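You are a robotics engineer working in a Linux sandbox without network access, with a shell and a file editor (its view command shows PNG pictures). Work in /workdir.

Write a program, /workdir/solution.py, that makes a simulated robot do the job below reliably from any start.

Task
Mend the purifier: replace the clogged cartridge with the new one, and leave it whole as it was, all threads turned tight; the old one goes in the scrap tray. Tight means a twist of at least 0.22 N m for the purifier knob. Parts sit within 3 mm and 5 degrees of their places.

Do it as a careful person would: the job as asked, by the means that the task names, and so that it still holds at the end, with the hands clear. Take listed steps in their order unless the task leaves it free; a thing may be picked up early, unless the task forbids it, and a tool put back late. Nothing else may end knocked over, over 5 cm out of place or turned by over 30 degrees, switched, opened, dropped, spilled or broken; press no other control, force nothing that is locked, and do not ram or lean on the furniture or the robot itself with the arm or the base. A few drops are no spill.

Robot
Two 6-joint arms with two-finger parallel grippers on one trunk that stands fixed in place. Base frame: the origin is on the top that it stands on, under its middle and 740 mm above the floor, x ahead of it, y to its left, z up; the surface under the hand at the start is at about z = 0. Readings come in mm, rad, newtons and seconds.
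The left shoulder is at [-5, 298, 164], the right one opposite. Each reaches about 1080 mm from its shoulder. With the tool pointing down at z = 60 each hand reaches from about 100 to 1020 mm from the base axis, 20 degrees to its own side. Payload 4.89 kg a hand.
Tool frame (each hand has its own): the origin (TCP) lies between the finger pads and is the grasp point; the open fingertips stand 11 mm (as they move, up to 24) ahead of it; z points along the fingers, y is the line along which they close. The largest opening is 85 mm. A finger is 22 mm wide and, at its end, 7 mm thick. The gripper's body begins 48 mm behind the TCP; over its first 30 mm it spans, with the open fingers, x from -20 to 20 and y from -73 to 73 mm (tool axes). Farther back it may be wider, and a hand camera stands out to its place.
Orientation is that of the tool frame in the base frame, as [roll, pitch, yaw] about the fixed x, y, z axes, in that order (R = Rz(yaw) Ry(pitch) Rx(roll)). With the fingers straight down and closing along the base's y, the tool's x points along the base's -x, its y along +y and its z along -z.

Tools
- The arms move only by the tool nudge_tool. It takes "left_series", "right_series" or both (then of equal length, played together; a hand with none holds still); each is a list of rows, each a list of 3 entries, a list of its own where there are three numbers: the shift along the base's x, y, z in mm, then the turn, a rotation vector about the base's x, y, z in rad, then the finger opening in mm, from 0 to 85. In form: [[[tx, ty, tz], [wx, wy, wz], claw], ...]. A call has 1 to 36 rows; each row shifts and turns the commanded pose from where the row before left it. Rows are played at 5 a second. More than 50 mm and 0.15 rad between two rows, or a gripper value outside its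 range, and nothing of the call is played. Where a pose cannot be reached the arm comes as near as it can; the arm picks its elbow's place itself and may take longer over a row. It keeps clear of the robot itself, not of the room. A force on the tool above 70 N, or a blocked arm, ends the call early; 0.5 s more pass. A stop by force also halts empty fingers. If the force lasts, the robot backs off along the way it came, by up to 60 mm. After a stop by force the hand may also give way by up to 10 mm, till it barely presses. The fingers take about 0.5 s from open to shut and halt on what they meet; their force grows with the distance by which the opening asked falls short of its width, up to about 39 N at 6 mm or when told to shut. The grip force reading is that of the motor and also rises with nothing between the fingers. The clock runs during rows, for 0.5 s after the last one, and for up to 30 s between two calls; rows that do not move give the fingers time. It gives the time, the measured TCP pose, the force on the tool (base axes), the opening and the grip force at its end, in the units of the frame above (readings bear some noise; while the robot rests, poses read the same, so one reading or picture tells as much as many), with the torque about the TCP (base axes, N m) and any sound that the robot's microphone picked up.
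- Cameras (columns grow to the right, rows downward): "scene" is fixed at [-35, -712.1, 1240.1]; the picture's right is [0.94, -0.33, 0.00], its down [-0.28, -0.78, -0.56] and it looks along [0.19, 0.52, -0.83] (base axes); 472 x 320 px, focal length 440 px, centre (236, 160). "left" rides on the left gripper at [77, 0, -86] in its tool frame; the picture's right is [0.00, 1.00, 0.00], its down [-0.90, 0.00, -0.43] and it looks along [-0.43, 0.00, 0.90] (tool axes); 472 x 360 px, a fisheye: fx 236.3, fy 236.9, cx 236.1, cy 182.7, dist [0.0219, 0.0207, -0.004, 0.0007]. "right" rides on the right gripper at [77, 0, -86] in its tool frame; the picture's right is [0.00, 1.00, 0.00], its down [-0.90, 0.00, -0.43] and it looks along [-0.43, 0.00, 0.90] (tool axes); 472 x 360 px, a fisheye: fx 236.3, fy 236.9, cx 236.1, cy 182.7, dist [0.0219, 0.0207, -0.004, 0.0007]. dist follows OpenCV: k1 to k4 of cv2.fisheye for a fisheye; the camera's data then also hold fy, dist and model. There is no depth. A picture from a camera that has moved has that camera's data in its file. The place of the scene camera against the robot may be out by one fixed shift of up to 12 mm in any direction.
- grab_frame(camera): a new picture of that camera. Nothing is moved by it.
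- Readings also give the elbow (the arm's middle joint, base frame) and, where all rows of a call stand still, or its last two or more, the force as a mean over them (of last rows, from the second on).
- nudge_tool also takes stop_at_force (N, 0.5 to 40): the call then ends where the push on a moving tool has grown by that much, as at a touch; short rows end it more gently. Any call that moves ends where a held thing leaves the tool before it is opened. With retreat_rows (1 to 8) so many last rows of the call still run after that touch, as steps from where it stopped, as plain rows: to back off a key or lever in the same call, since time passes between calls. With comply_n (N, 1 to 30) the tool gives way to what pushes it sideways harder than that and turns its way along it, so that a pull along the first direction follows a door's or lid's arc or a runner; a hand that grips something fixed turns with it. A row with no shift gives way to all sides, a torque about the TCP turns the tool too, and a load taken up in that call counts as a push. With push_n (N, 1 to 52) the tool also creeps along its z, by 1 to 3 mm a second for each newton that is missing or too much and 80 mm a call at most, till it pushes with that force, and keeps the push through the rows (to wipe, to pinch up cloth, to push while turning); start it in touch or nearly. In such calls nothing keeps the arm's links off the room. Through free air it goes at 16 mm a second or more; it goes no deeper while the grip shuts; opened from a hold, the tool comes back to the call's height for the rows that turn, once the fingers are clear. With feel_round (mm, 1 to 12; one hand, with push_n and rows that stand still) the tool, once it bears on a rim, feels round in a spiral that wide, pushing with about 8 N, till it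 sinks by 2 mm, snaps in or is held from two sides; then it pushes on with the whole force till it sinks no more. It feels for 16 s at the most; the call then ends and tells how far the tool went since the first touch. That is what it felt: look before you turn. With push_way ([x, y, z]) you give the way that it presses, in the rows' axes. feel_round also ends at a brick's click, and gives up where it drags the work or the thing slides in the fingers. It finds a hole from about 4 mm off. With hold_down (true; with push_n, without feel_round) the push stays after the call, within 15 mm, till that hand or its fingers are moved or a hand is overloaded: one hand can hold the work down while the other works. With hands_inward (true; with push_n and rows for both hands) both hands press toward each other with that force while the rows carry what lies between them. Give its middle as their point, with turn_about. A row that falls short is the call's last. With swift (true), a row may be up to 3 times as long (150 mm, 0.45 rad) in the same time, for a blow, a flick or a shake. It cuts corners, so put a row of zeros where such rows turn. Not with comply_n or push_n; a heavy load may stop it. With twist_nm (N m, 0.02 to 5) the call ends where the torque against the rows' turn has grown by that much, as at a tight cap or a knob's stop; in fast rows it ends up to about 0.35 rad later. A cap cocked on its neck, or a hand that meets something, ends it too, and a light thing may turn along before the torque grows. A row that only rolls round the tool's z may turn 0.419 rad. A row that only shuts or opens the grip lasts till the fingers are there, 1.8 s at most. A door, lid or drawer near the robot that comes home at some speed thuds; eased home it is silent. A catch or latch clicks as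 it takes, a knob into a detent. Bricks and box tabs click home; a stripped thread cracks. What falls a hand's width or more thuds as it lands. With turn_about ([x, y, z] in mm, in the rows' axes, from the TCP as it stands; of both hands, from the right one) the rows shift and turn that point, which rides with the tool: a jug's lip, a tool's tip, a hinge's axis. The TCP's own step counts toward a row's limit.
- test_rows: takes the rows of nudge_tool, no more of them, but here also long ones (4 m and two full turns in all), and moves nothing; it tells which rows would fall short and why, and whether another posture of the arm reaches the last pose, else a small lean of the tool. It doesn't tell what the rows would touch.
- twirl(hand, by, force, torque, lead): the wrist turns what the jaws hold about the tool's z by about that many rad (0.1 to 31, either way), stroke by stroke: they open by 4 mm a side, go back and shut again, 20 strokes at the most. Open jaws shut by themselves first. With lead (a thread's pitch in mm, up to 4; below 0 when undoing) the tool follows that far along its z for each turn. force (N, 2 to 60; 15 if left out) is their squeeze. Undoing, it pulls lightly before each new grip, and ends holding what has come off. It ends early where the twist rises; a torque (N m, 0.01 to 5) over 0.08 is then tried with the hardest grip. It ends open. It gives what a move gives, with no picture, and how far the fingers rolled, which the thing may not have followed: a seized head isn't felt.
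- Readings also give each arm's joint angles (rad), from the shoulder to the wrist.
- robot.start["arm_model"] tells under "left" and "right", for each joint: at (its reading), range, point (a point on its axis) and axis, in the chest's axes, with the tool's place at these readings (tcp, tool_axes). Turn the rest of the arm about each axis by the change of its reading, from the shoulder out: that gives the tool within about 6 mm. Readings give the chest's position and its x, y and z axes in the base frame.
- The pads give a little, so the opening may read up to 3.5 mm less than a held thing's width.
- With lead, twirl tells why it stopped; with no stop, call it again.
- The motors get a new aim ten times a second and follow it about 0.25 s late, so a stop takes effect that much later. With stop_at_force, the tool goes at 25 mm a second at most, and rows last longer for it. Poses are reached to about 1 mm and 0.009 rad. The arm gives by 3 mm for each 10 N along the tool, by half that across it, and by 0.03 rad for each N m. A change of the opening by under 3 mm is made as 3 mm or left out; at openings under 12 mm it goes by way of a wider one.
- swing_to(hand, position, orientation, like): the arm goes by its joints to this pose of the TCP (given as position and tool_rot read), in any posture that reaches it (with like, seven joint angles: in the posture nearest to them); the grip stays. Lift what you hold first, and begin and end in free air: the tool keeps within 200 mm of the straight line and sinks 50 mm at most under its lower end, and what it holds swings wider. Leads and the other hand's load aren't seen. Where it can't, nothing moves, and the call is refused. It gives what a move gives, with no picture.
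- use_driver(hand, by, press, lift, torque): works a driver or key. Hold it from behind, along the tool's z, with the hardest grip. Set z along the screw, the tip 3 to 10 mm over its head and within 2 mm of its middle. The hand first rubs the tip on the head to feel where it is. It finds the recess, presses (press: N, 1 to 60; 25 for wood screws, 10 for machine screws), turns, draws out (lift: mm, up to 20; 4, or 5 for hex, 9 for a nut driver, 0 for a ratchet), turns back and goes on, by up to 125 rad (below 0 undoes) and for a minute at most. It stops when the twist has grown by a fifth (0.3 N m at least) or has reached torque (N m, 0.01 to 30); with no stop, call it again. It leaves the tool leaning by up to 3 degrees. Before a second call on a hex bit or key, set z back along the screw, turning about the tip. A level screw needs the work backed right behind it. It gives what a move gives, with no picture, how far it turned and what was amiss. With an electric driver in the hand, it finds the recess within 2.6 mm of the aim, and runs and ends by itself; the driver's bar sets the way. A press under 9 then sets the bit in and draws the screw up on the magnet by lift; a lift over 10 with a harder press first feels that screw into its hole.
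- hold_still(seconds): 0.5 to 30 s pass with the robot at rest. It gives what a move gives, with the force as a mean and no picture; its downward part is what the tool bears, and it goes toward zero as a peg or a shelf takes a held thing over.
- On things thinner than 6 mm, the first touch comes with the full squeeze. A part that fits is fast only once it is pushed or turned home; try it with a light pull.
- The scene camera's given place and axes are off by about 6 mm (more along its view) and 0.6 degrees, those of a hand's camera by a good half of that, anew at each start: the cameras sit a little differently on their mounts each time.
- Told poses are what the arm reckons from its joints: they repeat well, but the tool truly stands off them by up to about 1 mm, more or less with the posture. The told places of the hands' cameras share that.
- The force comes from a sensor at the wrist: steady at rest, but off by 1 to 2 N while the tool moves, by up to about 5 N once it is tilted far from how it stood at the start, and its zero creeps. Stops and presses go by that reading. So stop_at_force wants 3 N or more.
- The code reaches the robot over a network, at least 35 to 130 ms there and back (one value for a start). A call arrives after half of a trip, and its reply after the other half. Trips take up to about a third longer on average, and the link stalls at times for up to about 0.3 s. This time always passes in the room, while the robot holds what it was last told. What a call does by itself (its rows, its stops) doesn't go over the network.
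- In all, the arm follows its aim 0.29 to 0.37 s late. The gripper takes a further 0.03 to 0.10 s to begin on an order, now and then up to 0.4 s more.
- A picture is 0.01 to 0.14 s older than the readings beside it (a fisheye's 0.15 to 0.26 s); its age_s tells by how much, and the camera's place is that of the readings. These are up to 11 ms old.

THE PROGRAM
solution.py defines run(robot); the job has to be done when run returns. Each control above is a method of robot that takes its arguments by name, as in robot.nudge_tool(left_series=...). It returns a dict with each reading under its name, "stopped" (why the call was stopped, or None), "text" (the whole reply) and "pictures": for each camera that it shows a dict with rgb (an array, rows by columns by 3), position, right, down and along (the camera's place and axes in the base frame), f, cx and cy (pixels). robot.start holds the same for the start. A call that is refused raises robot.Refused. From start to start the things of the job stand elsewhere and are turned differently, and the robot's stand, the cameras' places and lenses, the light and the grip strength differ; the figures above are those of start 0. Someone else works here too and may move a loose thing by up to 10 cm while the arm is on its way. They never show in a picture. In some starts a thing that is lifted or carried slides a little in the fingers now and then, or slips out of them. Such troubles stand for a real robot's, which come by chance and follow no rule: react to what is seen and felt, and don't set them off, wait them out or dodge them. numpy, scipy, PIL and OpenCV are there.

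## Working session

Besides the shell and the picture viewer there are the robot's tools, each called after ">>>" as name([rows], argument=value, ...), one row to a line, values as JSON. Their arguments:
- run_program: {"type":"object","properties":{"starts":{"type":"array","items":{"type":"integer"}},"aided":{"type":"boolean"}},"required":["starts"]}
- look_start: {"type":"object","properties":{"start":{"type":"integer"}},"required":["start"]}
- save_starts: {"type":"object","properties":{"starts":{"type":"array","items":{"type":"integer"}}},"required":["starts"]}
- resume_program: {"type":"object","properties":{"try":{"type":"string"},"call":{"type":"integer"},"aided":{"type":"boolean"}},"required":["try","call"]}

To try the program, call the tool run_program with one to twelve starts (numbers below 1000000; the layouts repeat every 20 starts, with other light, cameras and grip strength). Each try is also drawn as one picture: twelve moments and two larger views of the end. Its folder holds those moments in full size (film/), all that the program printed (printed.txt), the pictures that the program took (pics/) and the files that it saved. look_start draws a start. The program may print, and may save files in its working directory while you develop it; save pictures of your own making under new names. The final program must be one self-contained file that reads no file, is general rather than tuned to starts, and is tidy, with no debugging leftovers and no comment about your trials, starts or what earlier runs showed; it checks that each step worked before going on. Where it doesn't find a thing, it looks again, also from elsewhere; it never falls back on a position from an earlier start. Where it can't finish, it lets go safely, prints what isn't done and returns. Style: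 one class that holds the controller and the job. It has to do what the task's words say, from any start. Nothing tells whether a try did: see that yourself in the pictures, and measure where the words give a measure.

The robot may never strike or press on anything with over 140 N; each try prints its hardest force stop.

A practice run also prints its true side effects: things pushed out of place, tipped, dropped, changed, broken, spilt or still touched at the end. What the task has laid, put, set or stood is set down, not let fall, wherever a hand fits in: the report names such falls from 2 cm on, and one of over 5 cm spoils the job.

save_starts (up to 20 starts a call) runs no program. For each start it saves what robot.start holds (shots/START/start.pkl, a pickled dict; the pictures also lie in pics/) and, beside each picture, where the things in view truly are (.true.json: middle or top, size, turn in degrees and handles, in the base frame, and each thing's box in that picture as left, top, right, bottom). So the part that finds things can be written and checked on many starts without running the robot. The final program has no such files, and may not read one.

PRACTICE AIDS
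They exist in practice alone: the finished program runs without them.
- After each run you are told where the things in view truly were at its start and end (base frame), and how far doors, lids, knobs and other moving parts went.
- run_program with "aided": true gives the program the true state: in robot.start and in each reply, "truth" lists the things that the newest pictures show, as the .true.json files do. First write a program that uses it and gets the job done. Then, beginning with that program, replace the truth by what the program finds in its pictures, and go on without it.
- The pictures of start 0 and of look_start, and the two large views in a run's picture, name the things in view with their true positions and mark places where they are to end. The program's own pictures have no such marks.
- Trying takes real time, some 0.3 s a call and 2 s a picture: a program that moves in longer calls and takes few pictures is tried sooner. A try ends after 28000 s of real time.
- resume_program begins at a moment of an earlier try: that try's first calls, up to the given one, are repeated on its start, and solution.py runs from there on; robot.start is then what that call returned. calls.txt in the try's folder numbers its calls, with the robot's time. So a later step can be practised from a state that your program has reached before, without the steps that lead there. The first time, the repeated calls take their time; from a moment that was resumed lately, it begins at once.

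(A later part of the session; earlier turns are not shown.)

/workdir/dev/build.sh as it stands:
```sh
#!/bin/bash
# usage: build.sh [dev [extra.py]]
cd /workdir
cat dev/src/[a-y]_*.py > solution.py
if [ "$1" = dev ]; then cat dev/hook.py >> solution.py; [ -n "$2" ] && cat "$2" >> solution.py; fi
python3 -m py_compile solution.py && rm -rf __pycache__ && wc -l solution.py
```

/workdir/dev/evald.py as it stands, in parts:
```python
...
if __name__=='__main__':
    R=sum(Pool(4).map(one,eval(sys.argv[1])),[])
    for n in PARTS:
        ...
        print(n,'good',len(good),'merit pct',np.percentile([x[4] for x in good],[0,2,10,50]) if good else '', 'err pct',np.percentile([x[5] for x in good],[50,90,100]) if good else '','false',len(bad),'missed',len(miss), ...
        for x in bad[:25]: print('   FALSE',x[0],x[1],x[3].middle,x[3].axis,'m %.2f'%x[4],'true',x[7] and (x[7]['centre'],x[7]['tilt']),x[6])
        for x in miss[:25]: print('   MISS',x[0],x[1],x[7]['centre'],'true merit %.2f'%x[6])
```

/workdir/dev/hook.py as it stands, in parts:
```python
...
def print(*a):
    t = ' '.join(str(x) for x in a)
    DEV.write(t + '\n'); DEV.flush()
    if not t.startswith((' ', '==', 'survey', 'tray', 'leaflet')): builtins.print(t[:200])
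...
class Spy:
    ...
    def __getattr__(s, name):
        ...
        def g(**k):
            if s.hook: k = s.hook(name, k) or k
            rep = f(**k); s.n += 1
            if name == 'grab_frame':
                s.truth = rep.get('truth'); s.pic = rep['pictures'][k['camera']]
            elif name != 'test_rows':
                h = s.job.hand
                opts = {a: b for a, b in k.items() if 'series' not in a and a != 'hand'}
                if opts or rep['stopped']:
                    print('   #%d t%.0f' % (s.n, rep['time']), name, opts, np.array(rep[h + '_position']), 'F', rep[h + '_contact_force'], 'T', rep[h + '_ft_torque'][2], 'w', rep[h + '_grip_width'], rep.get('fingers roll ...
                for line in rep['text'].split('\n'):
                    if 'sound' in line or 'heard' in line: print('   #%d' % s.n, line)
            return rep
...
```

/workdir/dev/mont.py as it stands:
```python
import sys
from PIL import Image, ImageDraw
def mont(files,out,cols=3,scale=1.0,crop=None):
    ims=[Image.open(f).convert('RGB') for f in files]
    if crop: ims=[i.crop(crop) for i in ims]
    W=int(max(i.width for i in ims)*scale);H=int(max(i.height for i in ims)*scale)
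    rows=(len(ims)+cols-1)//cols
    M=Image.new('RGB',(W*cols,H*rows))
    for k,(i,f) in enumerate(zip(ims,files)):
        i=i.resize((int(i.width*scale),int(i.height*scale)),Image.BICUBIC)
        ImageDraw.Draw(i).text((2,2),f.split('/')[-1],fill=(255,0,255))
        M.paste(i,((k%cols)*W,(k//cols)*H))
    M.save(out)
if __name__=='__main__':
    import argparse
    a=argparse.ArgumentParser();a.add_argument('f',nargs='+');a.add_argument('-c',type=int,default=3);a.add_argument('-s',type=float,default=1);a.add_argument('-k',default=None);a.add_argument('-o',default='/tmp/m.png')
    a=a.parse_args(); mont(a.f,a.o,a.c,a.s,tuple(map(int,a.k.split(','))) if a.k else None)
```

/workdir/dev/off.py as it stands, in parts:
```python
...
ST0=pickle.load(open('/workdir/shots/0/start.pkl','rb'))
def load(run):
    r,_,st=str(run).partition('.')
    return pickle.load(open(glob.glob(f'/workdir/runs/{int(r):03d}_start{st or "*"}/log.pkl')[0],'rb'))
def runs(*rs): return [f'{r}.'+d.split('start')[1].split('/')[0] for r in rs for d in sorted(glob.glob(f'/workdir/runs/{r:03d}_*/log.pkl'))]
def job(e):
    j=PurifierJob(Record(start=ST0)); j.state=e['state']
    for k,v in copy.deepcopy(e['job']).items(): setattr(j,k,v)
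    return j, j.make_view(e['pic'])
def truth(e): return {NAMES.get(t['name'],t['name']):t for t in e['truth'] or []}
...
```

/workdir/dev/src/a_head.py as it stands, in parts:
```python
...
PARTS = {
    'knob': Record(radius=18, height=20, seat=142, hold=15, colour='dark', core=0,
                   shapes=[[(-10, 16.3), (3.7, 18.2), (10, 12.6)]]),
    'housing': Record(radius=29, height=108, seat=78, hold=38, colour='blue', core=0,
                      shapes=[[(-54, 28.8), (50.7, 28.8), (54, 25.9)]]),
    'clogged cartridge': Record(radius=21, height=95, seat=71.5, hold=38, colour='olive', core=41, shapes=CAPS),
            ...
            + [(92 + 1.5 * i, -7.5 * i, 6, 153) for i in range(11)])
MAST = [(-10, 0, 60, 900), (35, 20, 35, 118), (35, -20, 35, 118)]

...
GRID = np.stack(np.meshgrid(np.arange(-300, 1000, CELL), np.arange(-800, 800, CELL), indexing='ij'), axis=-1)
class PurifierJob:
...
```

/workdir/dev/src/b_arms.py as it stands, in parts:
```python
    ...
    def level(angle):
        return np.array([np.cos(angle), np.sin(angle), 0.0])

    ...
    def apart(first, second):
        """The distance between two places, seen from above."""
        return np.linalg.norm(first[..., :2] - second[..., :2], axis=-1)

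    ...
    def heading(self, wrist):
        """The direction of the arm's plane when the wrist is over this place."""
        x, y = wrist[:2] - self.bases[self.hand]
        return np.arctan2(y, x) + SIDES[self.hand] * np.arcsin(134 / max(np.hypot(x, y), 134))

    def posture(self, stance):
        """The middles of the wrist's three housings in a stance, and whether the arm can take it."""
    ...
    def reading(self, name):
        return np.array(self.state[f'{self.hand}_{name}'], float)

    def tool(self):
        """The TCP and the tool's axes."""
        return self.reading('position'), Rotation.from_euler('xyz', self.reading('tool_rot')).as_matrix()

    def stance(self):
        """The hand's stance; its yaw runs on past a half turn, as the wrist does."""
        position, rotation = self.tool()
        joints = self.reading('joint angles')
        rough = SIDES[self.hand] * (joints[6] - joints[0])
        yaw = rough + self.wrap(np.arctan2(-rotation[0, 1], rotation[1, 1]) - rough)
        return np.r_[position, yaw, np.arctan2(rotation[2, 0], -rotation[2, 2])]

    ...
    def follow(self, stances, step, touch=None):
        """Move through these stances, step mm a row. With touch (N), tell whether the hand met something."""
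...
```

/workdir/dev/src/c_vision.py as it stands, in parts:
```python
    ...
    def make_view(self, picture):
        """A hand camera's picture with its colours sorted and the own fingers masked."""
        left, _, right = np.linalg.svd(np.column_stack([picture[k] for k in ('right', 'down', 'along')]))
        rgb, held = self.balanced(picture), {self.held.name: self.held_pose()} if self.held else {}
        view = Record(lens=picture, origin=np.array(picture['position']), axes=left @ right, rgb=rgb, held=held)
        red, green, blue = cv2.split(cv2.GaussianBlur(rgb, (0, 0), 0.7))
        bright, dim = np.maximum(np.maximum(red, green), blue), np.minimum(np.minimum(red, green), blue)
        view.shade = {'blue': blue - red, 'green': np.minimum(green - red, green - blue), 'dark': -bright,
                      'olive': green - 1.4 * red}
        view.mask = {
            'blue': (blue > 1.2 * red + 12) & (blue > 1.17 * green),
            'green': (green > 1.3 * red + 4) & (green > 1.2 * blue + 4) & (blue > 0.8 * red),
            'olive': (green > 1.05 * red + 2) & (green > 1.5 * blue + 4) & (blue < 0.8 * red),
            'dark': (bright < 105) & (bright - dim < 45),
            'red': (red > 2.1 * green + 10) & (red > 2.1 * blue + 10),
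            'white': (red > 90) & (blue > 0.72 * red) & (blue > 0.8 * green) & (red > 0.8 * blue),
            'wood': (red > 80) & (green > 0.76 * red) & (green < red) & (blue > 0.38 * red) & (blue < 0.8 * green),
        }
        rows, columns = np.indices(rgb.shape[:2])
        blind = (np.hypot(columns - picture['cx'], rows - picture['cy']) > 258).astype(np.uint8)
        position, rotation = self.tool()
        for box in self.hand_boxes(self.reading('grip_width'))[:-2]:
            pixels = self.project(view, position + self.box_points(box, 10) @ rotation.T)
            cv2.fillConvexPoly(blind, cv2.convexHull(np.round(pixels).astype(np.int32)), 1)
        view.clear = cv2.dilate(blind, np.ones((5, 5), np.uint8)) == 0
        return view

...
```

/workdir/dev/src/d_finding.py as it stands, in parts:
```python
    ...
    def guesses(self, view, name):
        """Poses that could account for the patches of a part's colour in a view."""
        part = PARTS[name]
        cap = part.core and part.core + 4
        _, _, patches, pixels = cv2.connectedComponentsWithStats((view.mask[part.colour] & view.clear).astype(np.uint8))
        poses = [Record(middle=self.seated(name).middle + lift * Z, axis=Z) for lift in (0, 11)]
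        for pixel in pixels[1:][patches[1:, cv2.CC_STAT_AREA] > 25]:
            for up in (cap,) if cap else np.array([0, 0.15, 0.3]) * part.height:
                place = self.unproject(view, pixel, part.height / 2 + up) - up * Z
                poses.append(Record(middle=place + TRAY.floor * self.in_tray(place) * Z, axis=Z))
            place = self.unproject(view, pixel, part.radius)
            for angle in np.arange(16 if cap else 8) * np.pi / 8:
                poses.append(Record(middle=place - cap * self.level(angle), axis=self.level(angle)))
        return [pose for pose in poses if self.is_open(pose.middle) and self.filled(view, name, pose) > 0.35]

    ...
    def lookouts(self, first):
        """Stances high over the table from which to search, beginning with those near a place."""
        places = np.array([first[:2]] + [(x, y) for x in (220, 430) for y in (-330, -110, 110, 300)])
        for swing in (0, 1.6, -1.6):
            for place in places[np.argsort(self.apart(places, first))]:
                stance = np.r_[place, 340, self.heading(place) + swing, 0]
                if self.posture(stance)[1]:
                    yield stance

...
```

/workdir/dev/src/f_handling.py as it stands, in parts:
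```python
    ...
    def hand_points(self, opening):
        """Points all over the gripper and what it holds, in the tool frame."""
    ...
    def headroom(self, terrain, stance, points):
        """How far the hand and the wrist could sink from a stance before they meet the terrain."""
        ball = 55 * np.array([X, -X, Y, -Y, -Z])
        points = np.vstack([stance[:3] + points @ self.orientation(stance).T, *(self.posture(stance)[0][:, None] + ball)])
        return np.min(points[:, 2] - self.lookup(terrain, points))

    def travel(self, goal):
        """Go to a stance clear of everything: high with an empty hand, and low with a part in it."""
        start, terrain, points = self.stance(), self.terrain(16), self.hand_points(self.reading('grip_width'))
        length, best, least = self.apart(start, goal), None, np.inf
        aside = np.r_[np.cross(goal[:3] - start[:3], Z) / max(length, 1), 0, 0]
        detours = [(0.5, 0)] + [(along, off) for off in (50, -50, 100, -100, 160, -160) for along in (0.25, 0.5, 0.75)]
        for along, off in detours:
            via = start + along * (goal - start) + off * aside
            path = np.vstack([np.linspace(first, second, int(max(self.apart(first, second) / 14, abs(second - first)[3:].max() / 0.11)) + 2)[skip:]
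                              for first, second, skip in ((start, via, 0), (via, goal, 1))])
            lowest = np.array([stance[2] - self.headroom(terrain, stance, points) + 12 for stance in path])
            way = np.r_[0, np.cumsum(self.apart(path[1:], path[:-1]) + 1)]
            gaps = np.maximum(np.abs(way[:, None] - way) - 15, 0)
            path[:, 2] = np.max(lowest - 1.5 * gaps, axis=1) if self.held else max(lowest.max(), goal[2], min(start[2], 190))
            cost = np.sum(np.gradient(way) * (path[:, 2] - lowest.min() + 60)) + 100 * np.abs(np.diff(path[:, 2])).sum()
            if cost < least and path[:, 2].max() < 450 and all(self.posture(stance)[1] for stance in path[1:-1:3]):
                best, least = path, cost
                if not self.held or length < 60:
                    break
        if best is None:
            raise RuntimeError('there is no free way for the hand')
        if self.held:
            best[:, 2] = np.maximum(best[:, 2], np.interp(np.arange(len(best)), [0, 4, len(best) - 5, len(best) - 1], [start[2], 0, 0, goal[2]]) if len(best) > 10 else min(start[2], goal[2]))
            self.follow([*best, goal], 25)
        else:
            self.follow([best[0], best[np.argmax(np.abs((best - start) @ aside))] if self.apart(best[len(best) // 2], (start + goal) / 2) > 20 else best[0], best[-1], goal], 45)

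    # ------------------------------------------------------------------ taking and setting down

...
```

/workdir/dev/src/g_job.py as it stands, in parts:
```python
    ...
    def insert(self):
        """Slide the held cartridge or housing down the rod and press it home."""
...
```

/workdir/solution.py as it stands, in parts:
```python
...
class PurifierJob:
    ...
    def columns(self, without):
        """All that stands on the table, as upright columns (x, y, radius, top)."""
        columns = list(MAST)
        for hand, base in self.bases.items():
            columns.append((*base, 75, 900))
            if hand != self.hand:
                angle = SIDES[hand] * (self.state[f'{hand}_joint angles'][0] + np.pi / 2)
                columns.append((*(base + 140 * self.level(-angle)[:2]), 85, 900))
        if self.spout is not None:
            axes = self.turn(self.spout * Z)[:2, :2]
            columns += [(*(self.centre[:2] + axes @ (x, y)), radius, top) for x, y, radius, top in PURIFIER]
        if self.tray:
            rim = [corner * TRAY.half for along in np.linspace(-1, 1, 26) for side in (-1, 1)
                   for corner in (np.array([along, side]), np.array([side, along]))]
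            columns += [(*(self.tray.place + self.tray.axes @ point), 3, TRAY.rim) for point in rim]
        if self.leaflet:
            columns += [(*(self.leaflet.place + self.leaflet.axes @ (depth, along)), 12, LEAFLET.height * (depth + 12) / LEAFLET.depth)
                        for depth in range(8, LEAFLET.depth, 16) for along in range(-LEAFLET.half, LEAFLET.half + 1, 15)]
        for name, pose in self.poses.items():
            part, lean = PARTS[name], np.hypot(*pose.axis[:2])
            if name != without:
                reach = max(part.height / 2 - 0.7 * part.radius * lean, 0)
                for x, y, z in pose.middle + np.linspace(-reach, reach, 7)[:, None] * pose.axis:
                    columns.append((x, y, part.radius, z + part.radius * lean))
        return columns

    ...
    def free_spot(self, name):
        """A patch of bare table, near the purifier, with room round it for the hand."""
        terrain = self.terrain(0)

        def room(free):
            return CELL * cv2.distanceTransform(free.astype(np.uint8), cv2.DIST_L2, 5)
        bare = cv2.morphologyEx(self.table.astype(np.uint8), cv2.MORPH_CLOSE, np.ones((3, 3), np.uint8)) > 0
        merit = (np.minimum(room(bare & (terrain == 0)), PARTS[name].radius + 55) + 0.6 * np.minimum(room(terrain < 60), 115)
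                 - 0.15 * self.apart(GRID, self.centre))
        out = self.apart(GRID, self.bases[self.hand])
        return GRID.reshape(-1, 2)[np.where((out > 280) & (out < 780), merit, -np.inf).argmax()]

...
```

```bash
cd /workdir && python3 - <<'E'
s=open('/workdir/dev/src/c_vision.py').read()
a=s.index("        view.mask = {"); b=s.index("            'red':")
s=s[:a]+'''        view.mask = {
            'blue': (blue > 1.08 * red + 12) & (blue > 1.04 * green + 5),
            'green': (red < 0.92 * green - 3) & (blue < 0.92 * green - 3) & (green - red > 0.58 * (green - blue)),
            'olive': (red < 0.98 * green - 1) & (blue < 0.85 * green - 4) & (green - red < 0.58 * (green - blue)),
            'dark': (bright < 130) & (bright - dim < 0.22 * bright + 15),
'''+s[b:]
open('/workdir/dev/src/c_vision.py','w').write(s)

s=open('/workdir/dev/src/a_head.py').read()
s=s.replace("MAST = [(-10, 0, 60, 900), (35, 20, 35, 118), (35, -20, 35, 118)]","MAST = [(-10, 0, 60, 90), (-25, 0, 30, 900), (35, 15, 34, 118), (35, -15, 34, 118)]")
open('/workdir/dev/src/a_head.py','w').write(s)

s=open('/workdir/dev/src/e_maps.py').read()
s=s.replace("columns.append((*base, 75, 900))","columns.append((*base, 75, 225))")
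s=s.replace("np.where((out > 280) & (out < 780), merit","np.where((out > 280) & (out < 780) & (GRID[..., 0] > 120), merit")
open('/workdir/dev/src/e_maps.py','w').write(s)

s=open('/workdir/dev/src/f_handling.py').read()
a=s.index("    def travel"); b=s.index("    # ------------------------------------------------------------------ taking")
s=s[:a]+'''    def route(self, corners, terrain, points):
        """The stances along straight legs, at heights that clear the terrain, and the cost of that way.
        A held part is kept low; the empty hand stays over all that can stand on the table."""
        path = [corners[0]]
        for goal in corners[1:]:
            count = int(max(self.apart(goal, path[-1]) / 20, np.abs(goal - path[-1])[3:].max() / 0.11)) + 1
            path.extend(np.linspace(path[-1], goal, count + 1)[1:])
        path = np.array(path)
        lowest = np.array([stance[2] - self.headroom(terrain, stance, points) + 11 for stance in path])
        lowest[[0, -1]] = np.maximum(lowest, path[:, 2])[[0, -1]]
        if not self.held:
            lowest = np.maximum(lowest, np.maximum(path[:, 2], 140))
        way = np.r_[0, np.cumsum(self.apart(path[1:], path[:-1]) + 1)]
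        heights = np.max(lowest - 2.0 * np.maximum(np.abs(way[:, None] - way) - 12, 0), axis=1)
        path[:, 2] = np.minimum(heights, 380)
        awkward = sum(not self.posture(stance)[1] for stance in path)
        return path, np.gradient(way) @ (heights + 40) + 60 * np.abs(np.diff(heights)).sum() + 1e5 * awkward

    def travel(self, goal):
        """Go to a stance, round or over whatever is in the way."""
        start, terrain, points = self.stance(), self.terrain(16), self.hand_points(self.reading('grip_width'))
        length = self.apart(start, goal)
        aside = np.r_[np.cross(goal[:3] - start[:3], Z) / max(length, 1), 0, 0]
        ways = [[start, goal]] + [[start, start + along * (goal - start) + off * aside, goal] for along in (0.25, 0.5, 0.75)
                                  for off in (40, -40, 80, -80, 130, -130) if abs(off) < 0.6 * length]
        path = min((self.route(way, terrain, points) for way in ways), key=lambda route: route[1])[0]
        self.follow([*path, goal], 26 if self.held else 45)

'''+s[b:]
open('/workdir/dev/src/f_handling.py','w').write(s)

s=open('/workdir/dev/src/d_finding.py').read()
s=s.replace("""        places = np.array([first[:2]] + [(x, y) for x in (220, 430) for y in (-330, -110, 110, 300)])""",
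"""        places = np.array([(x, y) for x in (220, 430) for y in (-330, -110, 110, 300)])
        places = np.vstack([first[:2], places[self.apart(places, first) > 60]])""")
open('/workdir/dev/src/d_finding.py','w').write(s)

s=open('/workdir/dev/hook.py').read()
s=s.replace("if 'sound' in line or 'heard' in line:","if 'sound' in line or 'heard' in line or 'short' in line:")
open('/workdir/dev/hook.py','w').write(s)
E
sed -i 's/Pool(4).map(one,eval(sys.argv\[1\]))/Pool(2).map(one,runs(*eval(sys.argv[1])))/; s/bad\[:25\]/bad[:10]/; s/miss\[:25\]/miss[:10]/' dev/evald.py; python3 dev/evald.py '[12,13]'; dev/build.sh dev
```

```text
knob good 108 merit pct [0.58 0.61 0.66 0.77] err pct [1.35 2.46 6.48] false 4 missed 0 max s 0.3474428653717041
   FALSE 12.2 29 [307.46  33.87  18.08] [-0.14  0.99 -0.  ] m 0.46 true ([312.0, 40.0, 10.0], 0) 0.5870947261651358
   FALSE 13.5 14 [191.54  27.17  17.22] [-0.41  0.91 -0.02] m 0.48 true ([188.0, 28.0, 10.0], 0) None
   FALSE 13.9 14 [184.41  71.99  18.7 ] [ 1.   -0.06  0.07] m 0.72 true ([180.0, 72.0, 10.0], 0) 0.8652525852123897
   FALSE 13.9 19 [184.33  71.76  18.61] [ 1.   -0.08  0.06] m 0.67 true ([180.0, 72.0, 10.0], 0) 0.8216840207576752
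housing good 88 merit pct [0.44 0.58 0.68 0.77] err pct [1.13 2.03 5.49] false 1 missed 0 max s 0.1761302947998047
   FALSE 13.7 24 [ 154.8  -220.96   54.  ] [0. 0. 1.] m 0.35 true ([152.0, -245.0, 54.0], 0) None
clogged cartridge good 25 merit pct [0.58 0.6  0.63 0.8 ] err pct [1.9  2.86 3.68] false 0 missed 1 max s 0.16224980354309082
   MISS 13.6 39 [221.0, 178.0, 52.0] true merit 0.53
new cartridge good 56 merit pct [0.59 0.61 0.65 0.75] err pct [1.62 2.41 2.81] false 0 missed 3 max s 0.14309310913085938
   MISS 13.3 12 [294.0, -176.0, 48.0] true merit 0.69
   MISS 13.6 16 [205.0, -169.0, 48.0] true merit 0.57
   MISS 13.9 19 [137.0, -231.0, 48.0] true merit 0.64
1040 solution.py
```

```bash
cd /workdir && sed -i "s/'dark': (bright < 130) \& (bright - dim < 0.22 \* bright + 15),/'dark': (bright < 135) \& (bright - dim < np.where(bright < 100, 42, 25)),/" dev/src/c_vision.py && sed -i 's/self.filled(view, name, pose) > 0.35\]/self.filled(view, name, pose) > 0.2]/' dev/src/d_finding.py && python3 dev/evald.py '[12,13]'; dev/build.sh dev
```

```text
knob good 111 merit pct [0.68 0.72 0.81 0.96] err pct [1.36 2.41 5.99] false 3 missed 0 max s 0.46915698051452637
   FALSE 13.5 14 [191.11  28.17  18.36] [-0.68  0.73 -0.01] m 0.54 true ([188.0, 28.0, 10.0], 0) None
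   FALSE 13.6 16 [ 217.16 -167.14   18.68] [ 0.99 -0.11  0.02] m 0.69 true ([363.0, 93.0, 10.0], 0) None
   FALSE 13.6 17 [ 216.88 -166.7    17.89] [1.   0.04 0.04] m 0.49 true ([363.0, 93.0, 10.0], 0) None
housing good 88 merit pct [0.44 0.58 0.68 0.77] err pct [1.13 2.03 5.49] false 2 missed 0 max s 0.19759607315063477
   FALSE 13.6 18 [ 310.7  -183.37   54.  ] [0. 0. 1.] m 0.32 true ([334.0, -221.0, 54.0], 0) None
   FALSE 13.7 24 [ 154.8  -220.96   54.  ] [0. 0. 1.] m 0.35 true ([152.0, -245.0, 54.0], 0) None
clogged cartridge good 25 merit pct [0.58 0.6  0.63 0.8 ] err pct [1.9  2.86 3.68] false 0 missed 1 max s 0.24295425415039062
   MISS 13.6 39 [221.0, 178.0, 52.0] true merit 0.53
new cartridge good 59 merit pct [0.57 0.6  0.64 0.75] err pct [1.66 2.44 2.81] false 0 missed 0 max s 0.1615462303161621
1040 solution.py
```

>>> run_program(starts=[0,1,4,5,7,8,9,17], aided=true)

```text
start 0: the program ran to its end; ended at 321 s after 85 calls; force stops 0; side effects: wf old is still touched; picture: runs/014_start0/film.png
truly, at the start (base frame, mm): new cartridge middle [203.0, -279.0, 48.0], turned 102.0 degrees; purifier housing middle [235.0, -130.0, 78.0], turned -90.0 degrees; purifier knob middle [235.0, -130.0, 142.0], turned -90.0 degrees; scrap tray top [175.0, 227.0, 4.0], turned 120.0 degrees; purifier leaflet middle [556.0, 43.0, 133.0], turned -83.0 degrees
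truly, at the end (base frame, mm): new cartridge middle [203.0, -279.0, 48.0], turned 102.0 degrees; purifier housing middle [185.0, 23.0, 54.0], turned -91.0 degrees; purifier knob middle [311.0, -6.0, 10.0], turned -82.0 degrees; clogged cartridge middle [198.0, 198.0, 106.0], turned -93.0 degrees; scrap tray top [175.0, 227.0, 4.0], turned 120.0 degrees; scrap tray middle [175.0, 227.0, 15.0], turned -60.0 degrees; purifier leaflet middle [556.0, 43.0, 133.0], turned -83.0 degrees
the arm did not get where it was sent (stopped in row 27 (left hand): the arm was blocked (forearm on something outside); the commanded pose is now the measured one); trying again
Stopped, because the arm did not get where it was sent (stopped in row 1 (left hand): the arm was blocked (forearm on something outside); the commanded pose is now the measured one). Not done: scrap t
cpu 4.1 time 320.5 calls 85

start 1: the program ran to its end; ended at 315 s after 92 calls; force stops 0; side effects: none; picture: runs/014_start1/film.png
truly, at the start (base frame, mm): new cartridge middle [223.0, -220.0, 48.0], turned -175.0 degrees; purifier housing middle [185.0, -130.0, 78.0], turned -90.0 degrees; purifier knob middle [185.0, -130.0, 142.0], turned -90.0 degrees; scrap tray top [161.0, 109.0, 4.0], turned 53.0 degrees; purifier leaflet middle [478.0, 140.0, 133.0], turned -108.0 degrees
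truly, at the end (base frame, mm): new cartridge middle [223.0, -220.0, 48.0], turned -175.0 degrees; purifier housing middle [405.0, -236.0, 54.0], turned -93.0 degrees; purifier knob middle [248.0, -4.0, 10.0], turned -86.0 degrees; clogged cartridge middle [161.0, 114.0, 52.0], turned -91.0 degrees; scrap tray top [161.0, 109.0, 4.0], turned 53.0 degrees; scrap tray middle [161.0, 109.0, 15.0], turned -127.0 degrees; purifier leaflet middle [478.0, 140.0, 133.0], turned -108.0 degrees
the arm did not get where it was sent (stopped in row 4 (left hand): the arm was blocked (forearm on something outside); the commanded pose is now the measured one); trying again
Stopped, because the arm did not get where it was sent (stopped in row 4 (left hand): the arm was blocked (forearm on something outside); the commanded pose is now the measured one). Not done: scrap t
cpu 4.6 time 314.7 calls 92

start 4: the program ran to its end; ended at 591 s after 178 calls; force stops 0; side effects: none; picture: runs/014_start4/film.png
truly, at the start (base frame, mm): new cartridge middle [198.0, -412.0, 48.0], turned 36.0 degrees; purifier housing middle [235.0, -130.0, 78.0], turned -90.0 degrees; purifier knob middle [235.0, -130.0, 142.0], turned -90.0 degrees; scrap tray top [312.0, 156.0, 4.0], turned 93.0 degrees; purifier leaflet middle [555.0, 18.0, 133.0], turned -90.0 degrees
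truly, at the end (base frame, mm): purifier housing middle [235.0, -130.0, 78.0], turned -167.0 degrees; purifier knob middle [235.0, -130.0, 142.0], turned 32.0 degrees; clogged cartridge middle [317.0, 154.0, 52.0], turned -89.0 degrees; scrap tray top [312.0, 156.0, 4.0], turned 93.0 degrees; purifier leaflet middle [555.0, 18.0, 133.0], turned -90.0 degrees; scrap tray middle [312.0, 156.0, 15.0], turned -87.0 degrees
The purifier is mended.
cpu 4.3 time 590.9 calls 178

start 5: the program ran to its end; ended at 621 s after 186 calls; force stops 0; side effects: none; picture: runs/014_start5/film.png
truly, at the start (base frame, mm): new cartridge middle [166.0, -200.0, 48.0], turned -126.0 degrees; purifier housing middle [285.0, -80.0, 78.0], turned -90.0 degrees; purifier knob middle [285.0, -80.0, 142.0], turned -90.0 degrees; scrap tray top [283.0, 277.0, 4.0], turned 71.0 degrees; purifier leaflet middle [658.0, 3.0, 133.0], turned -88.0 degrees; scrap tray middle [283.0, 277.0, 15.0], turned -109.0 degrees
truly, at the end (base frame, mm): purifier housing middle [286.0, -81.0, 78.0], turned -88.0 degrees; purifier knob middle [285.0, -80.0, 142.0], turned 32.0 degrees; clogged cartridge middle [277.0, 271.0, 52.0], turned -90.0 degrees; scrap tray top [283.0, 277.0, 4.0], turned 71.0 degrees
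The purifier is mended.
cpu 5.5 time 620.4 calls 186

start 7: the program ran to its end; ended at 352 s after 107 calls; force stops 0; side effects: none; picture: runs/014_start7/film.png
truly, at the start (base frame, mm): new cartridge middle [265.0, -168.0, 48.0], turned -91.0 degrees; purifier housing middle [185.0, -80.0, 78.0], turned -90.0 degrees; purifier knob middle [185.0, -80.0, 142.0], turned -90.0 degrees; scrap tray top [201.0, 283.0, 4.0], turned 81.0 degrees; purifier leaflet middle [543.0, 2.0, 133.0], turned -86.0 degrees
truly, at the end (base frame, mm): new cartridge middle [265.0, -168.0, 48.0], turned -91.0 degrees; purifier housing middle [152.0, -244.0, 54.0], turned -90.0 degrees; purifier knob middle [267.0, 42.0, 10.0], turned -84.0 degrees; clogged cartridge middle [224.0, 265.0, 52.0], turned -90.0 degrees; scrap tray top [201.0, 283.0, 4.0], turned 81.0 degrees
the hand cannot get at the new cartridge; trying again
the hand cannot get at the new cartridge; trying again
the hand cannot get at the new cartridge; trying again
the hand cannot get at the new cartridge; trying again
the hand cannot get at the new cartridge; trying again
Stopped, because five tries with the new cartridge came to nothing. Not done: fit the new cartridge, put the housing back, screw the knob on.
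cpu 4.9 time 351.8 calls 107

start 8: the program ran to its end; ended at 426 s after 170 calls; force stops 0; side effects: none; picture: runs/014_start8/film.png
truly, at the start (base frame, mm): new cartridge middle [186.0, -401.0, 48.0], turned 67.0 degrees; purifier housing middle [285.0, -130.0, 78.0], turned -90.0 degrees; purifier knob middle [285.0, -130.0, 142.0], turned -90.0 degrees; scrap tray top [252.0, 232.0, 4.0], turned 86.0 degrees; purifier leaflet middle [629.0, 45.0, 133.0], turned -103.0 degrees
truly, at the end (base frame, mm): new cartridge middle [186.0, -401.0, 48.0], turned 67.0 degrees; purifier housing middle [199.0, -8.0, 54.0], turned -86.0 degrees; purifier knob middle [143.0, -146.0, 10.0], turned -66.0 degrees; clogged cartridge middle [248.0, 243.0, 52.0], turned -89.0 degrees; scrap tray top [252.0, 232.0, 4.0], turned 86.0 degrees
the knob slipped from the fingers; trying again
the housing slipped from the fingers; trying again
the arm did not get where it was sent (it fell short); trying again
the arm did not get where it was sent (it fell short); trying again
the arm did not get where it was sent (it fell short); trying again
the arm did not get where it was sent (it fell short); trying again
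the arm did not get where it was sent (it fell short); trying again
Stopped, because five tries with the new cartridge came to nothing. Not done: fit the new cartridge, put the housing back, screw the knob on.
cpu 4.1 time 426.1 calls 170

start 9: the program ran to its end; ended at 605 s after 182 calls; force stops 0; side effects: none; picture: runs/014_start9/film.png
truly, at the start (base frame, mm): new cartridge middle [137.0, -231.0, 48.0], turned -102.0 degrees; purifier housing middle [285.0, -30.0, 78.0], turned -90.0 degrees; purifier knob middle [285.0, -30.0, 142.0], turned -90.0 degrees; scrap tray top [263.0, 345.0, 4.0], turned 86.0 degrees; purifier leaflet middle [546.0, 215.0, 133.0], turned -83.0 degrees; scrap tray middle [263.0, 345.0, 15.0], turned -94.0 degrees
truly, at the end (base frame, mm): purifier housing middle [285.0, -31.0, 78.0], turned -90.0 degrees; purifier knob middle [285.0, -30.0, 142.0], turned 28.0 degrees; clogged cartridge middle [285.0, 330.0, 52.0], turned -91.0 degrees; scrap tray top [263.0, 345.0, 4.0], turned 86.0 degrees; purifier leaflet middle [546.0, 215.0, 133.0], turned -83.0 degrees
The purifier is mended.
cpu 5.3 time 604.8 calls 182

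start 17: the program ran to its end; ended at 349 s after 93 calls; force stops 0; side effects: wf old is still touched; picture: runs/014_start17/film.png
truly, at the start (base frame, mm): new cartridge middle [237.0, -257.0, 48.0], turned 96.0 degrees; purifier housing middle [235.0, -80.0, 78.0], turned -90.0 degrees; purifier knob middle [235.0, -80.0, 142.0], turned -90.0 degrees; scrap tray top [123.0, 264.0, 4.0], turned 108.0 degrees; purifier leaflet middle [500.0, -5.0, 133.0], turned -101.0 degrees
truly, at the end (base frame, mm): new cartridge middle [237.0, -257.0, 48.0], turned 96.0 degrees; purifier housing middle [124.0, -180.0, 54.0], turned -90.0 degrees; purifier knob middle [310.0, 43.0, 10.0], turned -79.0 degrees; clogged cartridge middle [151.0, 196.0, 138.0], turned -92.0 degrees; scrap tray top [123.0, 264.0, 4.0], turned 108.0 degrees; scrap tray middle [123.0, 264.0, 15.0], turned -72.0 degrees; purifier leaflet middle [500.0, -5.0, 133.0], turned -101.0 degrees
the arm did not get where it was sent (stopped in row 25 (left hand): the arm was blocked; the commanded pose is now the measured one); trying again
the arm did not get where it was sent (stopped in row 3 (left hand): the arm was blocked (forearm on something outside); the commanded pose is now the measured one); trying again
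the arm did not get where it was sent (stopped in row 3 (left hand): the arm was blocked (forearm on something outside); the commanded pose is now the measured one); trying again
Stopped, because the arm did not get where it was sent (stopped in row 1 (left hand): the arm was blocked (forearm on something outside); the commanded pose is now the measured one). Not done: scrap t
cpu 4.1 time 348.8 calls 93
```

```bash
cd /workdir; for i in 0 1 17; do echo "-- $i"; sed -n '/STEP scrap/,$p' runs/014_start$i/dev.txt | cut -c1-190 | tail -9; done; echo "-- 8"; grep -B4 -A4 -E "slipped" runs/014_start8/dev.txt | cut -c1-190; sed -n '/STEP put_in new/,$p' runs/014_start8/dev.txt | cut -c1-260 | head -8; ls runs/014_start0/film; python3 dev/mont.py $(for i in 0 1 17; do ls runs/014_start$i/film/*.png | tail -1; done) -c 3 -s 1
```

```text
-- 0
     seen clogged cartridge [ 233.1 -128.8   72.6] ax [  0   0 100] agr 1.00/0.50 fill 0.92 | err [-1.9  1.2  0.6] tilt 0
   #76 t306 nudge_tool {'stop_at_force': 7} [ 233.4 -129.3  110.3] F [0.7, 0.1, -0.3] T -0.02 w 68.4  | 
   #83 look 20 t313 at [ 232.4 -127.4  240.4   -1.     0. ] w 41.6
     HELD [-0.3 -0.  37.8] clogged cartridge [ 232.4 -127.7  202.6] ax [  0   1 100] agr 0.61/0.56 fill 1.00 | err [-0.6  2.3  1.6] tilt 0
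   #84 t319 nudge_tool {} [196.2 199.6 138.3] F [0.7, -0.1, -1.4] T 0.0 w 41.2  | stopped in row 27 (left hand): the arm was blocked (forearm on something outside)
the arm did not get where it was sent (stopped in row 27 (left hand): the arm was blocked (forearm on something outside); the commanded pose is now the measured one); trying again
   #85 t320 nudge_tool {} [196.7 200.2 145.3] F [0.5, 0.5, -1.5] T -0.02 w 41.2  | stopped in row 1 (left hand): the arm was blocked (forearm on something outside)
Stopped, because the arm did not get where it was sent (stopped in row 1 (left hand): the arm was blocked (forearm on something outside); the commanded pose is now the measured one). Not don
cpu 4.1 time 320.5 calls 85
-- 1
     HELD [-0.5 -0.  37.7] clogged cartridge [ 183.2 -127.5  202.3] ax [ -1   1 100] agr 0.69/0.56 fill 1.00 | err [-1.8  2.5  1.3] tilt 0
   #87 look 21 t306 at [160.  115.8 103.4  -1.1   0. ] w 41.1
     HELD [-0.1 -0.  37.6] clogged cartridge [159.9 116.3  65.8] ax [  0   0 100] agr 0.62/0.56 fill 1.00 | err [-1.1  2.3  0.8] tilt 1
   #88 t308 nudge_tool {'stop_at_force': 4} [159.9 115.7  90.4] F [0.9, 0.4, 0.6] T 0.03 w 41.1  | stopped in row 7 (left hand): touch
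   #90 t312 nudge_tool {} [159.4 104.3 123.2] F [1.2, 0.5, 0.2] T 0.02 w 62.5  | stopped in row 4 (left hand): the arm was blocked (forearm on something outside)
the arm did not get where it was sent (stopped in row 4 (left hand): the arm was blocked (forearm on something outside); the commanded pose is now the measured one); trying again
   #92 t315 nudge_tool {} [160.4  91.8 143.4] F [0.9, 0.2, 0.5] T 0.03 w 62.5  | stopped in row 4 (left hand): the arm was blocked (forearm on something outside)
Stopped, because the arm did not get where it was sent (stopped in row 4 (left hand): the arm was blocked (forearm on something outside); the commanded pose is now the measured one). Not don
cpu 4.6 time 314.7 calls 92
-- 17
   #88 t343 nudge_tool {} [148.1 191.6 142.1] F [-0.8, 0.6, -1.0] T 0.01 w 41.3  | stopped in row 25 (left hand): the arm was blocked
the arm did not get where it was sent (stopped in row 25 (left hand): the arm was blocked; the commanded pose is now the measured one); trying again
   #90 t345 nudge_tool {} [148.1 193.3 153.6] F [0.1, 0.8, -0.9] T 0.01 w 41.3  | stopped in row 3 (left hand): the arm was blocked (forearm on something outside)
the arm did not get where it was sent (stopped in row 3 (left hand): the arm was blocked (forearm on something outside); the commanded pose is now the measured one); trying again
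   #92 t348 nudge_tool {} [148.1 195.3 165.5] F [-0.2, 0.3, -0.7] T 0.01 w 41.3  | stopped in row 3 (left hand): the arm was blocked (forearm on something outside)
the arm did not get where it was sent (stopped in row 3 (left hand): the arm was blocked (forearm on something outside); the commanded pose is now the measured one); trying again
   #93 t349 nudge_tool {} [150.4 195.9 177.6] F [-0.4, 0.5, -1.1] T 0.0 w 41.3  | stopped in row 1 (left hand): the arm was blocked (forearm on something outside)
Stopped, because the arm did not get where it was sent (stopped in row 1 (left hand): the arm was blocked (forearm on something outside); the commanded pose is now the measured one). Not don
cpu 4.1 time 348.8 calls 93
-- 8
   #36 t246 twirl {'by': -31, 'force': 30, 'lead': -1.25} [ 284.8 -130.   170.6] F [0.3, -0.1, -0.4] T 0.0 w 33.6 -12.566 | it has come off its thread and is still held
   #40 look 10 t249 at [ 284.8 -129.8  185.     1.6   -0. ] w 33.6
     HELD [-0.5 -0.  15.6] knob [ 284.7 -129.3  169.4] ax [  0   0 100] agr 0.82/0.58 fill 1.00 | err [-0.3  0.7  0.4] tilt 1
     seen housing [ 285.9 -129.7   78.2] ax [  0   0 100] agr 0.81/0.42 fill 1.00 | err [0.9 0.3 0.2] tilt 0
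the knob slipped from the fingers; trying again
   #46 look 11 t263 at [ 142.7 -145.7  339.5   -1.2    0. ] w 60.8
     NEWPOSE knob [ 143.8 -151.    10. ] ax [  0   0 100] agr 1.00/1.00 fill 1.00 | err [0.8 0.  0. ] tilt 0
   #50 look 12 t268 at [ 144.  -151.6  140.1   -1.     0. ] w 60.8
     seen knob [ 143.8 -151.5   10. ] ax [  0   0 100] agr 1.00/1.00 fill 1.00 | err [ 0.8 -0.5  0. ] tilt 0
--
   #73 look 17 t294 at [ 285.7 -128.7  179.3   -1.    -0. ] w 83.8
     seen housing [ 285.6 -129.8   77.8] ax [  0   0 100] agr 0.88/0.75 fill 0.97 | err [ 0.6  0.2 -0.2] tilt 0
   #75 t298 nudge_tool {'stop_at_force': 7} [ 286.3 -130.2  115.7] F [0.7, -0.6, 0.8] T 0.01 w 83.8  | 
   #80 t303 nudge_tool {} [ 284.4 -130.1  180.3] F [0.6, -0.1, 0.3] T -0.02 w 0.0  | stopped in row 6 (left hand): the held thing left the tool
the housing slipped from the fingers; trying again
   #85 look 19 t309 at [ 284.4 -130.1  339.9   -1.     0. ] w 60.8
     NEWPOSE housing [ 285.1 -130.4   75. ] ax [  0   0 100] agr 0.94/0.71 fill 0.93 | err [ 1.1 -0.4 -3. ] tilt 0
   #89 look 20 t314 at [ 285.1 -130.7  178.1   -1.     0. ] w 84.8
     seen housing [ 284.9 -130.1   77.6] ax [  0   0 100] agr 0.87/0.75 fill 0.97 | err [ 0.9 -0.1 -0.4] tilt 0
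== STEP put_in new cartridge t 367.8
   #134 look 31 t378 at [ 188.  -399.6  150.2   -3.     0. ] w 62.4
     seen new cartridge [ 187.6 -401.    47.5] ax [  0   0 100] agr 0.51/0.77 fill 1.00 | err [ 1.6 -0.  -0.5] tilt 0
   #136 t382 nudge_tool {'stop_at_force': 7} [ 187.9 -401.6   94.2] F [0.6, -0.3, 0.9] T 0.01 w 62.4  | 
   #136 left hand out of reach, approached as far as the arm can: row 10 (row 10: the arm would meet the other arm; short by 5.0 mm and 0.0 rad)
the arm did not get where it was sent (it fell short); trying again
   #142 look 32 t389 at [ 187.6 -401.4  150.9   -2.8   -0. ] w 62.4
     seen new cartridge [ 187.4 -400.6   47.5] ax [  0   0 100] agr 0.52/0.76 fill 1.00 | err [ 1.4  0.4 -0.5] tilt 0
00_0s.png
01_9s.png
02_20s.png
03_28s.png
04_35s.png
05_49s.png
06_121s.png
07_250s.png
08_264s.png
09_279s.png
10_312s.png
11_321s.png
```

View /workdir/runs/014_start0/film.png

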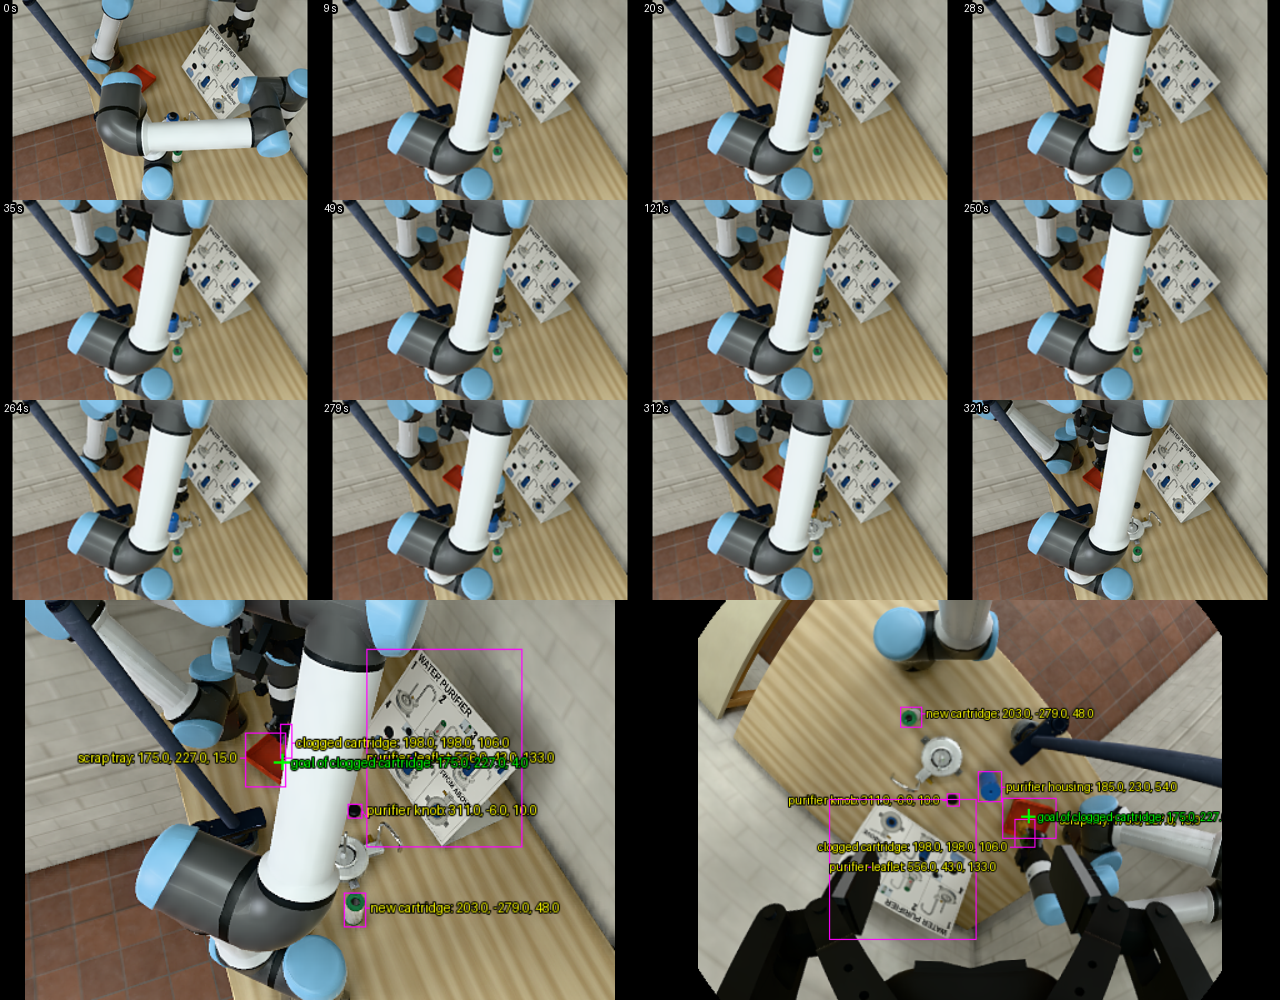

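```bash
cd /workdir
python3 - <<'E'
import sys; sys.path.insert(0,'/workdir/dev')
from off import *
for r in runs(12,13,14):
    L=load(r)
    if len(L)<9: continue
    el=np.array([e['state']['left_elbow'] for e in L])
    out=[]
    for e in L:
        h=e['job']['held']; t=truth(e)
        if h and h.name in t:
            j,v=job(e); p,R=j.tool(); m=(np.array(t[h.name]['centre'])-p)@R
            out.append('%s%.0f/%.0f/%d'%(h.name[0],m[0],m[2]-PARTS[h.name].hold,t[h.name]['tilt']))
    print(r,'elbow ymax',el[:,1].max(),' '.join(out))
def elbow(p):
    j=PurifierJob(Record(start=ST0)); w,_=j.posture(np.r_[p,0,0]); h=j.heading(w[0]); out=(w[1][:2]-j.bases['left'])@j.level(h)[:2]; up=w[1][2]-164; D=np.hypot(out,up)
    a=np.arctan2(up,out)+np.arccos((425**2+D*D-392**2)/(2*425*D)); return (j.bases['left']+425*np.cos(a)*j.level(h)[:2]).round(),round(h,2)
for p in ((196.2,199.6,138.3),(159.4,104.3,123.2),(160.4,91.8,143.4),(159.9,115.7,103),(148.1,191.6,142.1),(220,110,340),(220,300,340)): print(p,elbow(np.array(p,float)))
E
```

```text
12.2 elbow ymax 429.1 k-0/3/1 k0/3/1 h1/1/0 h1/1/0 c-2/2/0 c-2/2/0 n0/0/1 n-0/1/1 h1/1/0 h1/1/1 k2/0/0 k1/1/1 k1/0/0
13.0 elbow ymax 378.1 k1/2/0
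13.1 elbow ymax 391.8 k0/7/1 k-0/7/2 h-2/1/0
13.10 elbow ymax 414.0 k0/1/0 k0/-4/0 h0/-1/0 h0/-0/0 c-2/1/1
13.3 elbow ymax 432.2 k0/-0/1 k-1/0/1 h-0/-0/0 h0/0/1 c-2/1/0
13.5 elbow ymax 426.8 k-0/3/2 k0/2/1 h-2/-0/0 h-2/0/0 c-4/-0/0
13.6 elbow ymax 515.2 k0/3/2 k1/2/2 h-0/-0/0 h-1/0/1 c-3/2/0 c-2/7/0 n-3/-0/0 n-3/0/1 h-1/1/0 h-1/2/1 k2/1/1 k-0/1/1
13.7 elbow ymax 471.0 k1/1/1 k-1/0/180 k-1/0/179 h-1/0/0 h-1/1/1 c-3/1/0
13.8 elbow ymax 430.9 k-0/1/0 k0/-1/0 h-0/-0/1 h1/-1/0 c-3/0/0
13.9 elbow ymax 464.9 k0/1/0 k-0/1/0 h-0/1/0 h-1/-0/0 c-2/1/0
14.0 elbow ymax 463.9 k0/2/1 k-1/2/2 h-1/1/0 h-1/0/1 c-3/1/0
14.1 elbow ymax 509.0 k0/3/1 k0/2/1 h-1/0/0 h-2/1/0 c-4/1/0 c-3/0/1
14.17 elbow ymax 524.0 k-0/2/0 k-1/2/1 h0/-1/0 h0/0/0 c-1/1/0
14.4 elbow ymax 458.0 k0/2/2 k-0/2/1 h-1/2/0 h-0/1/0 c-3/2/0 c-4/2/1 n-2/0/1 n-3/0/1 h-1/1/0 h-1/1/0 k2/-2/0 k2/-1/1 k3/-1/1
14.5 elbow ymax 453.9 k0/0/1 k-0/-0/1 h-1/-1/0 h-1/-0/1 c-1/-0/0 c-1/-1/0 n-2/0/0 n-2/0/1 h-0/-1/0 h-0/-1/0 h-1/-0/2 k4/-2/0 k4/-2/0 k4/-2/1
14.7 elbow ymax 447.9 k0/-6/1 k0/-6/1 h1/-0/0 h1/-1/1 c-1/-0/0 c-1/0/1
14.8 elbow ymax 469.1 k0/1/1 k2/0/0 k2/-0/0 h0/-0/0 h0/0/1 c-2/1/0 c-3/0/1
14.9 elbow ymax 490.1 k0/1/0 k0/2/1 h-1/-1/0 h-1/0/1 c-4/1/0 c-3/2/1 n-1/-0/0 n-2/-1/1 h-1/0/0 h-2/0/0 h-1/1/0 h-1/1/1 k1/-0/1 k2/-0/1 k2/-0/1
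(196.2, 199.6, 138.3) (array([-161.,  533.]), np.float64(-0.47))
(159.4, 104.3, 123.2) (array([-28., 520.]), np.float64(-0.85))
(160.4, 91.8, 143.4) (array([-24., 520.]), np.float64(-0.87))
(159.9, 115.7, 103) (array([-29., 516.]), np.float64(-0.82))
(148.1, 191.6, 142.1) (array([-161.,  579.]), np.float64(-0.62))
(220, 110, 340) (array([-69., 529.]), np.float64(-0.7))
(220, 300, 340) (array([-258.,  392.]), np.float64(0.09))
```

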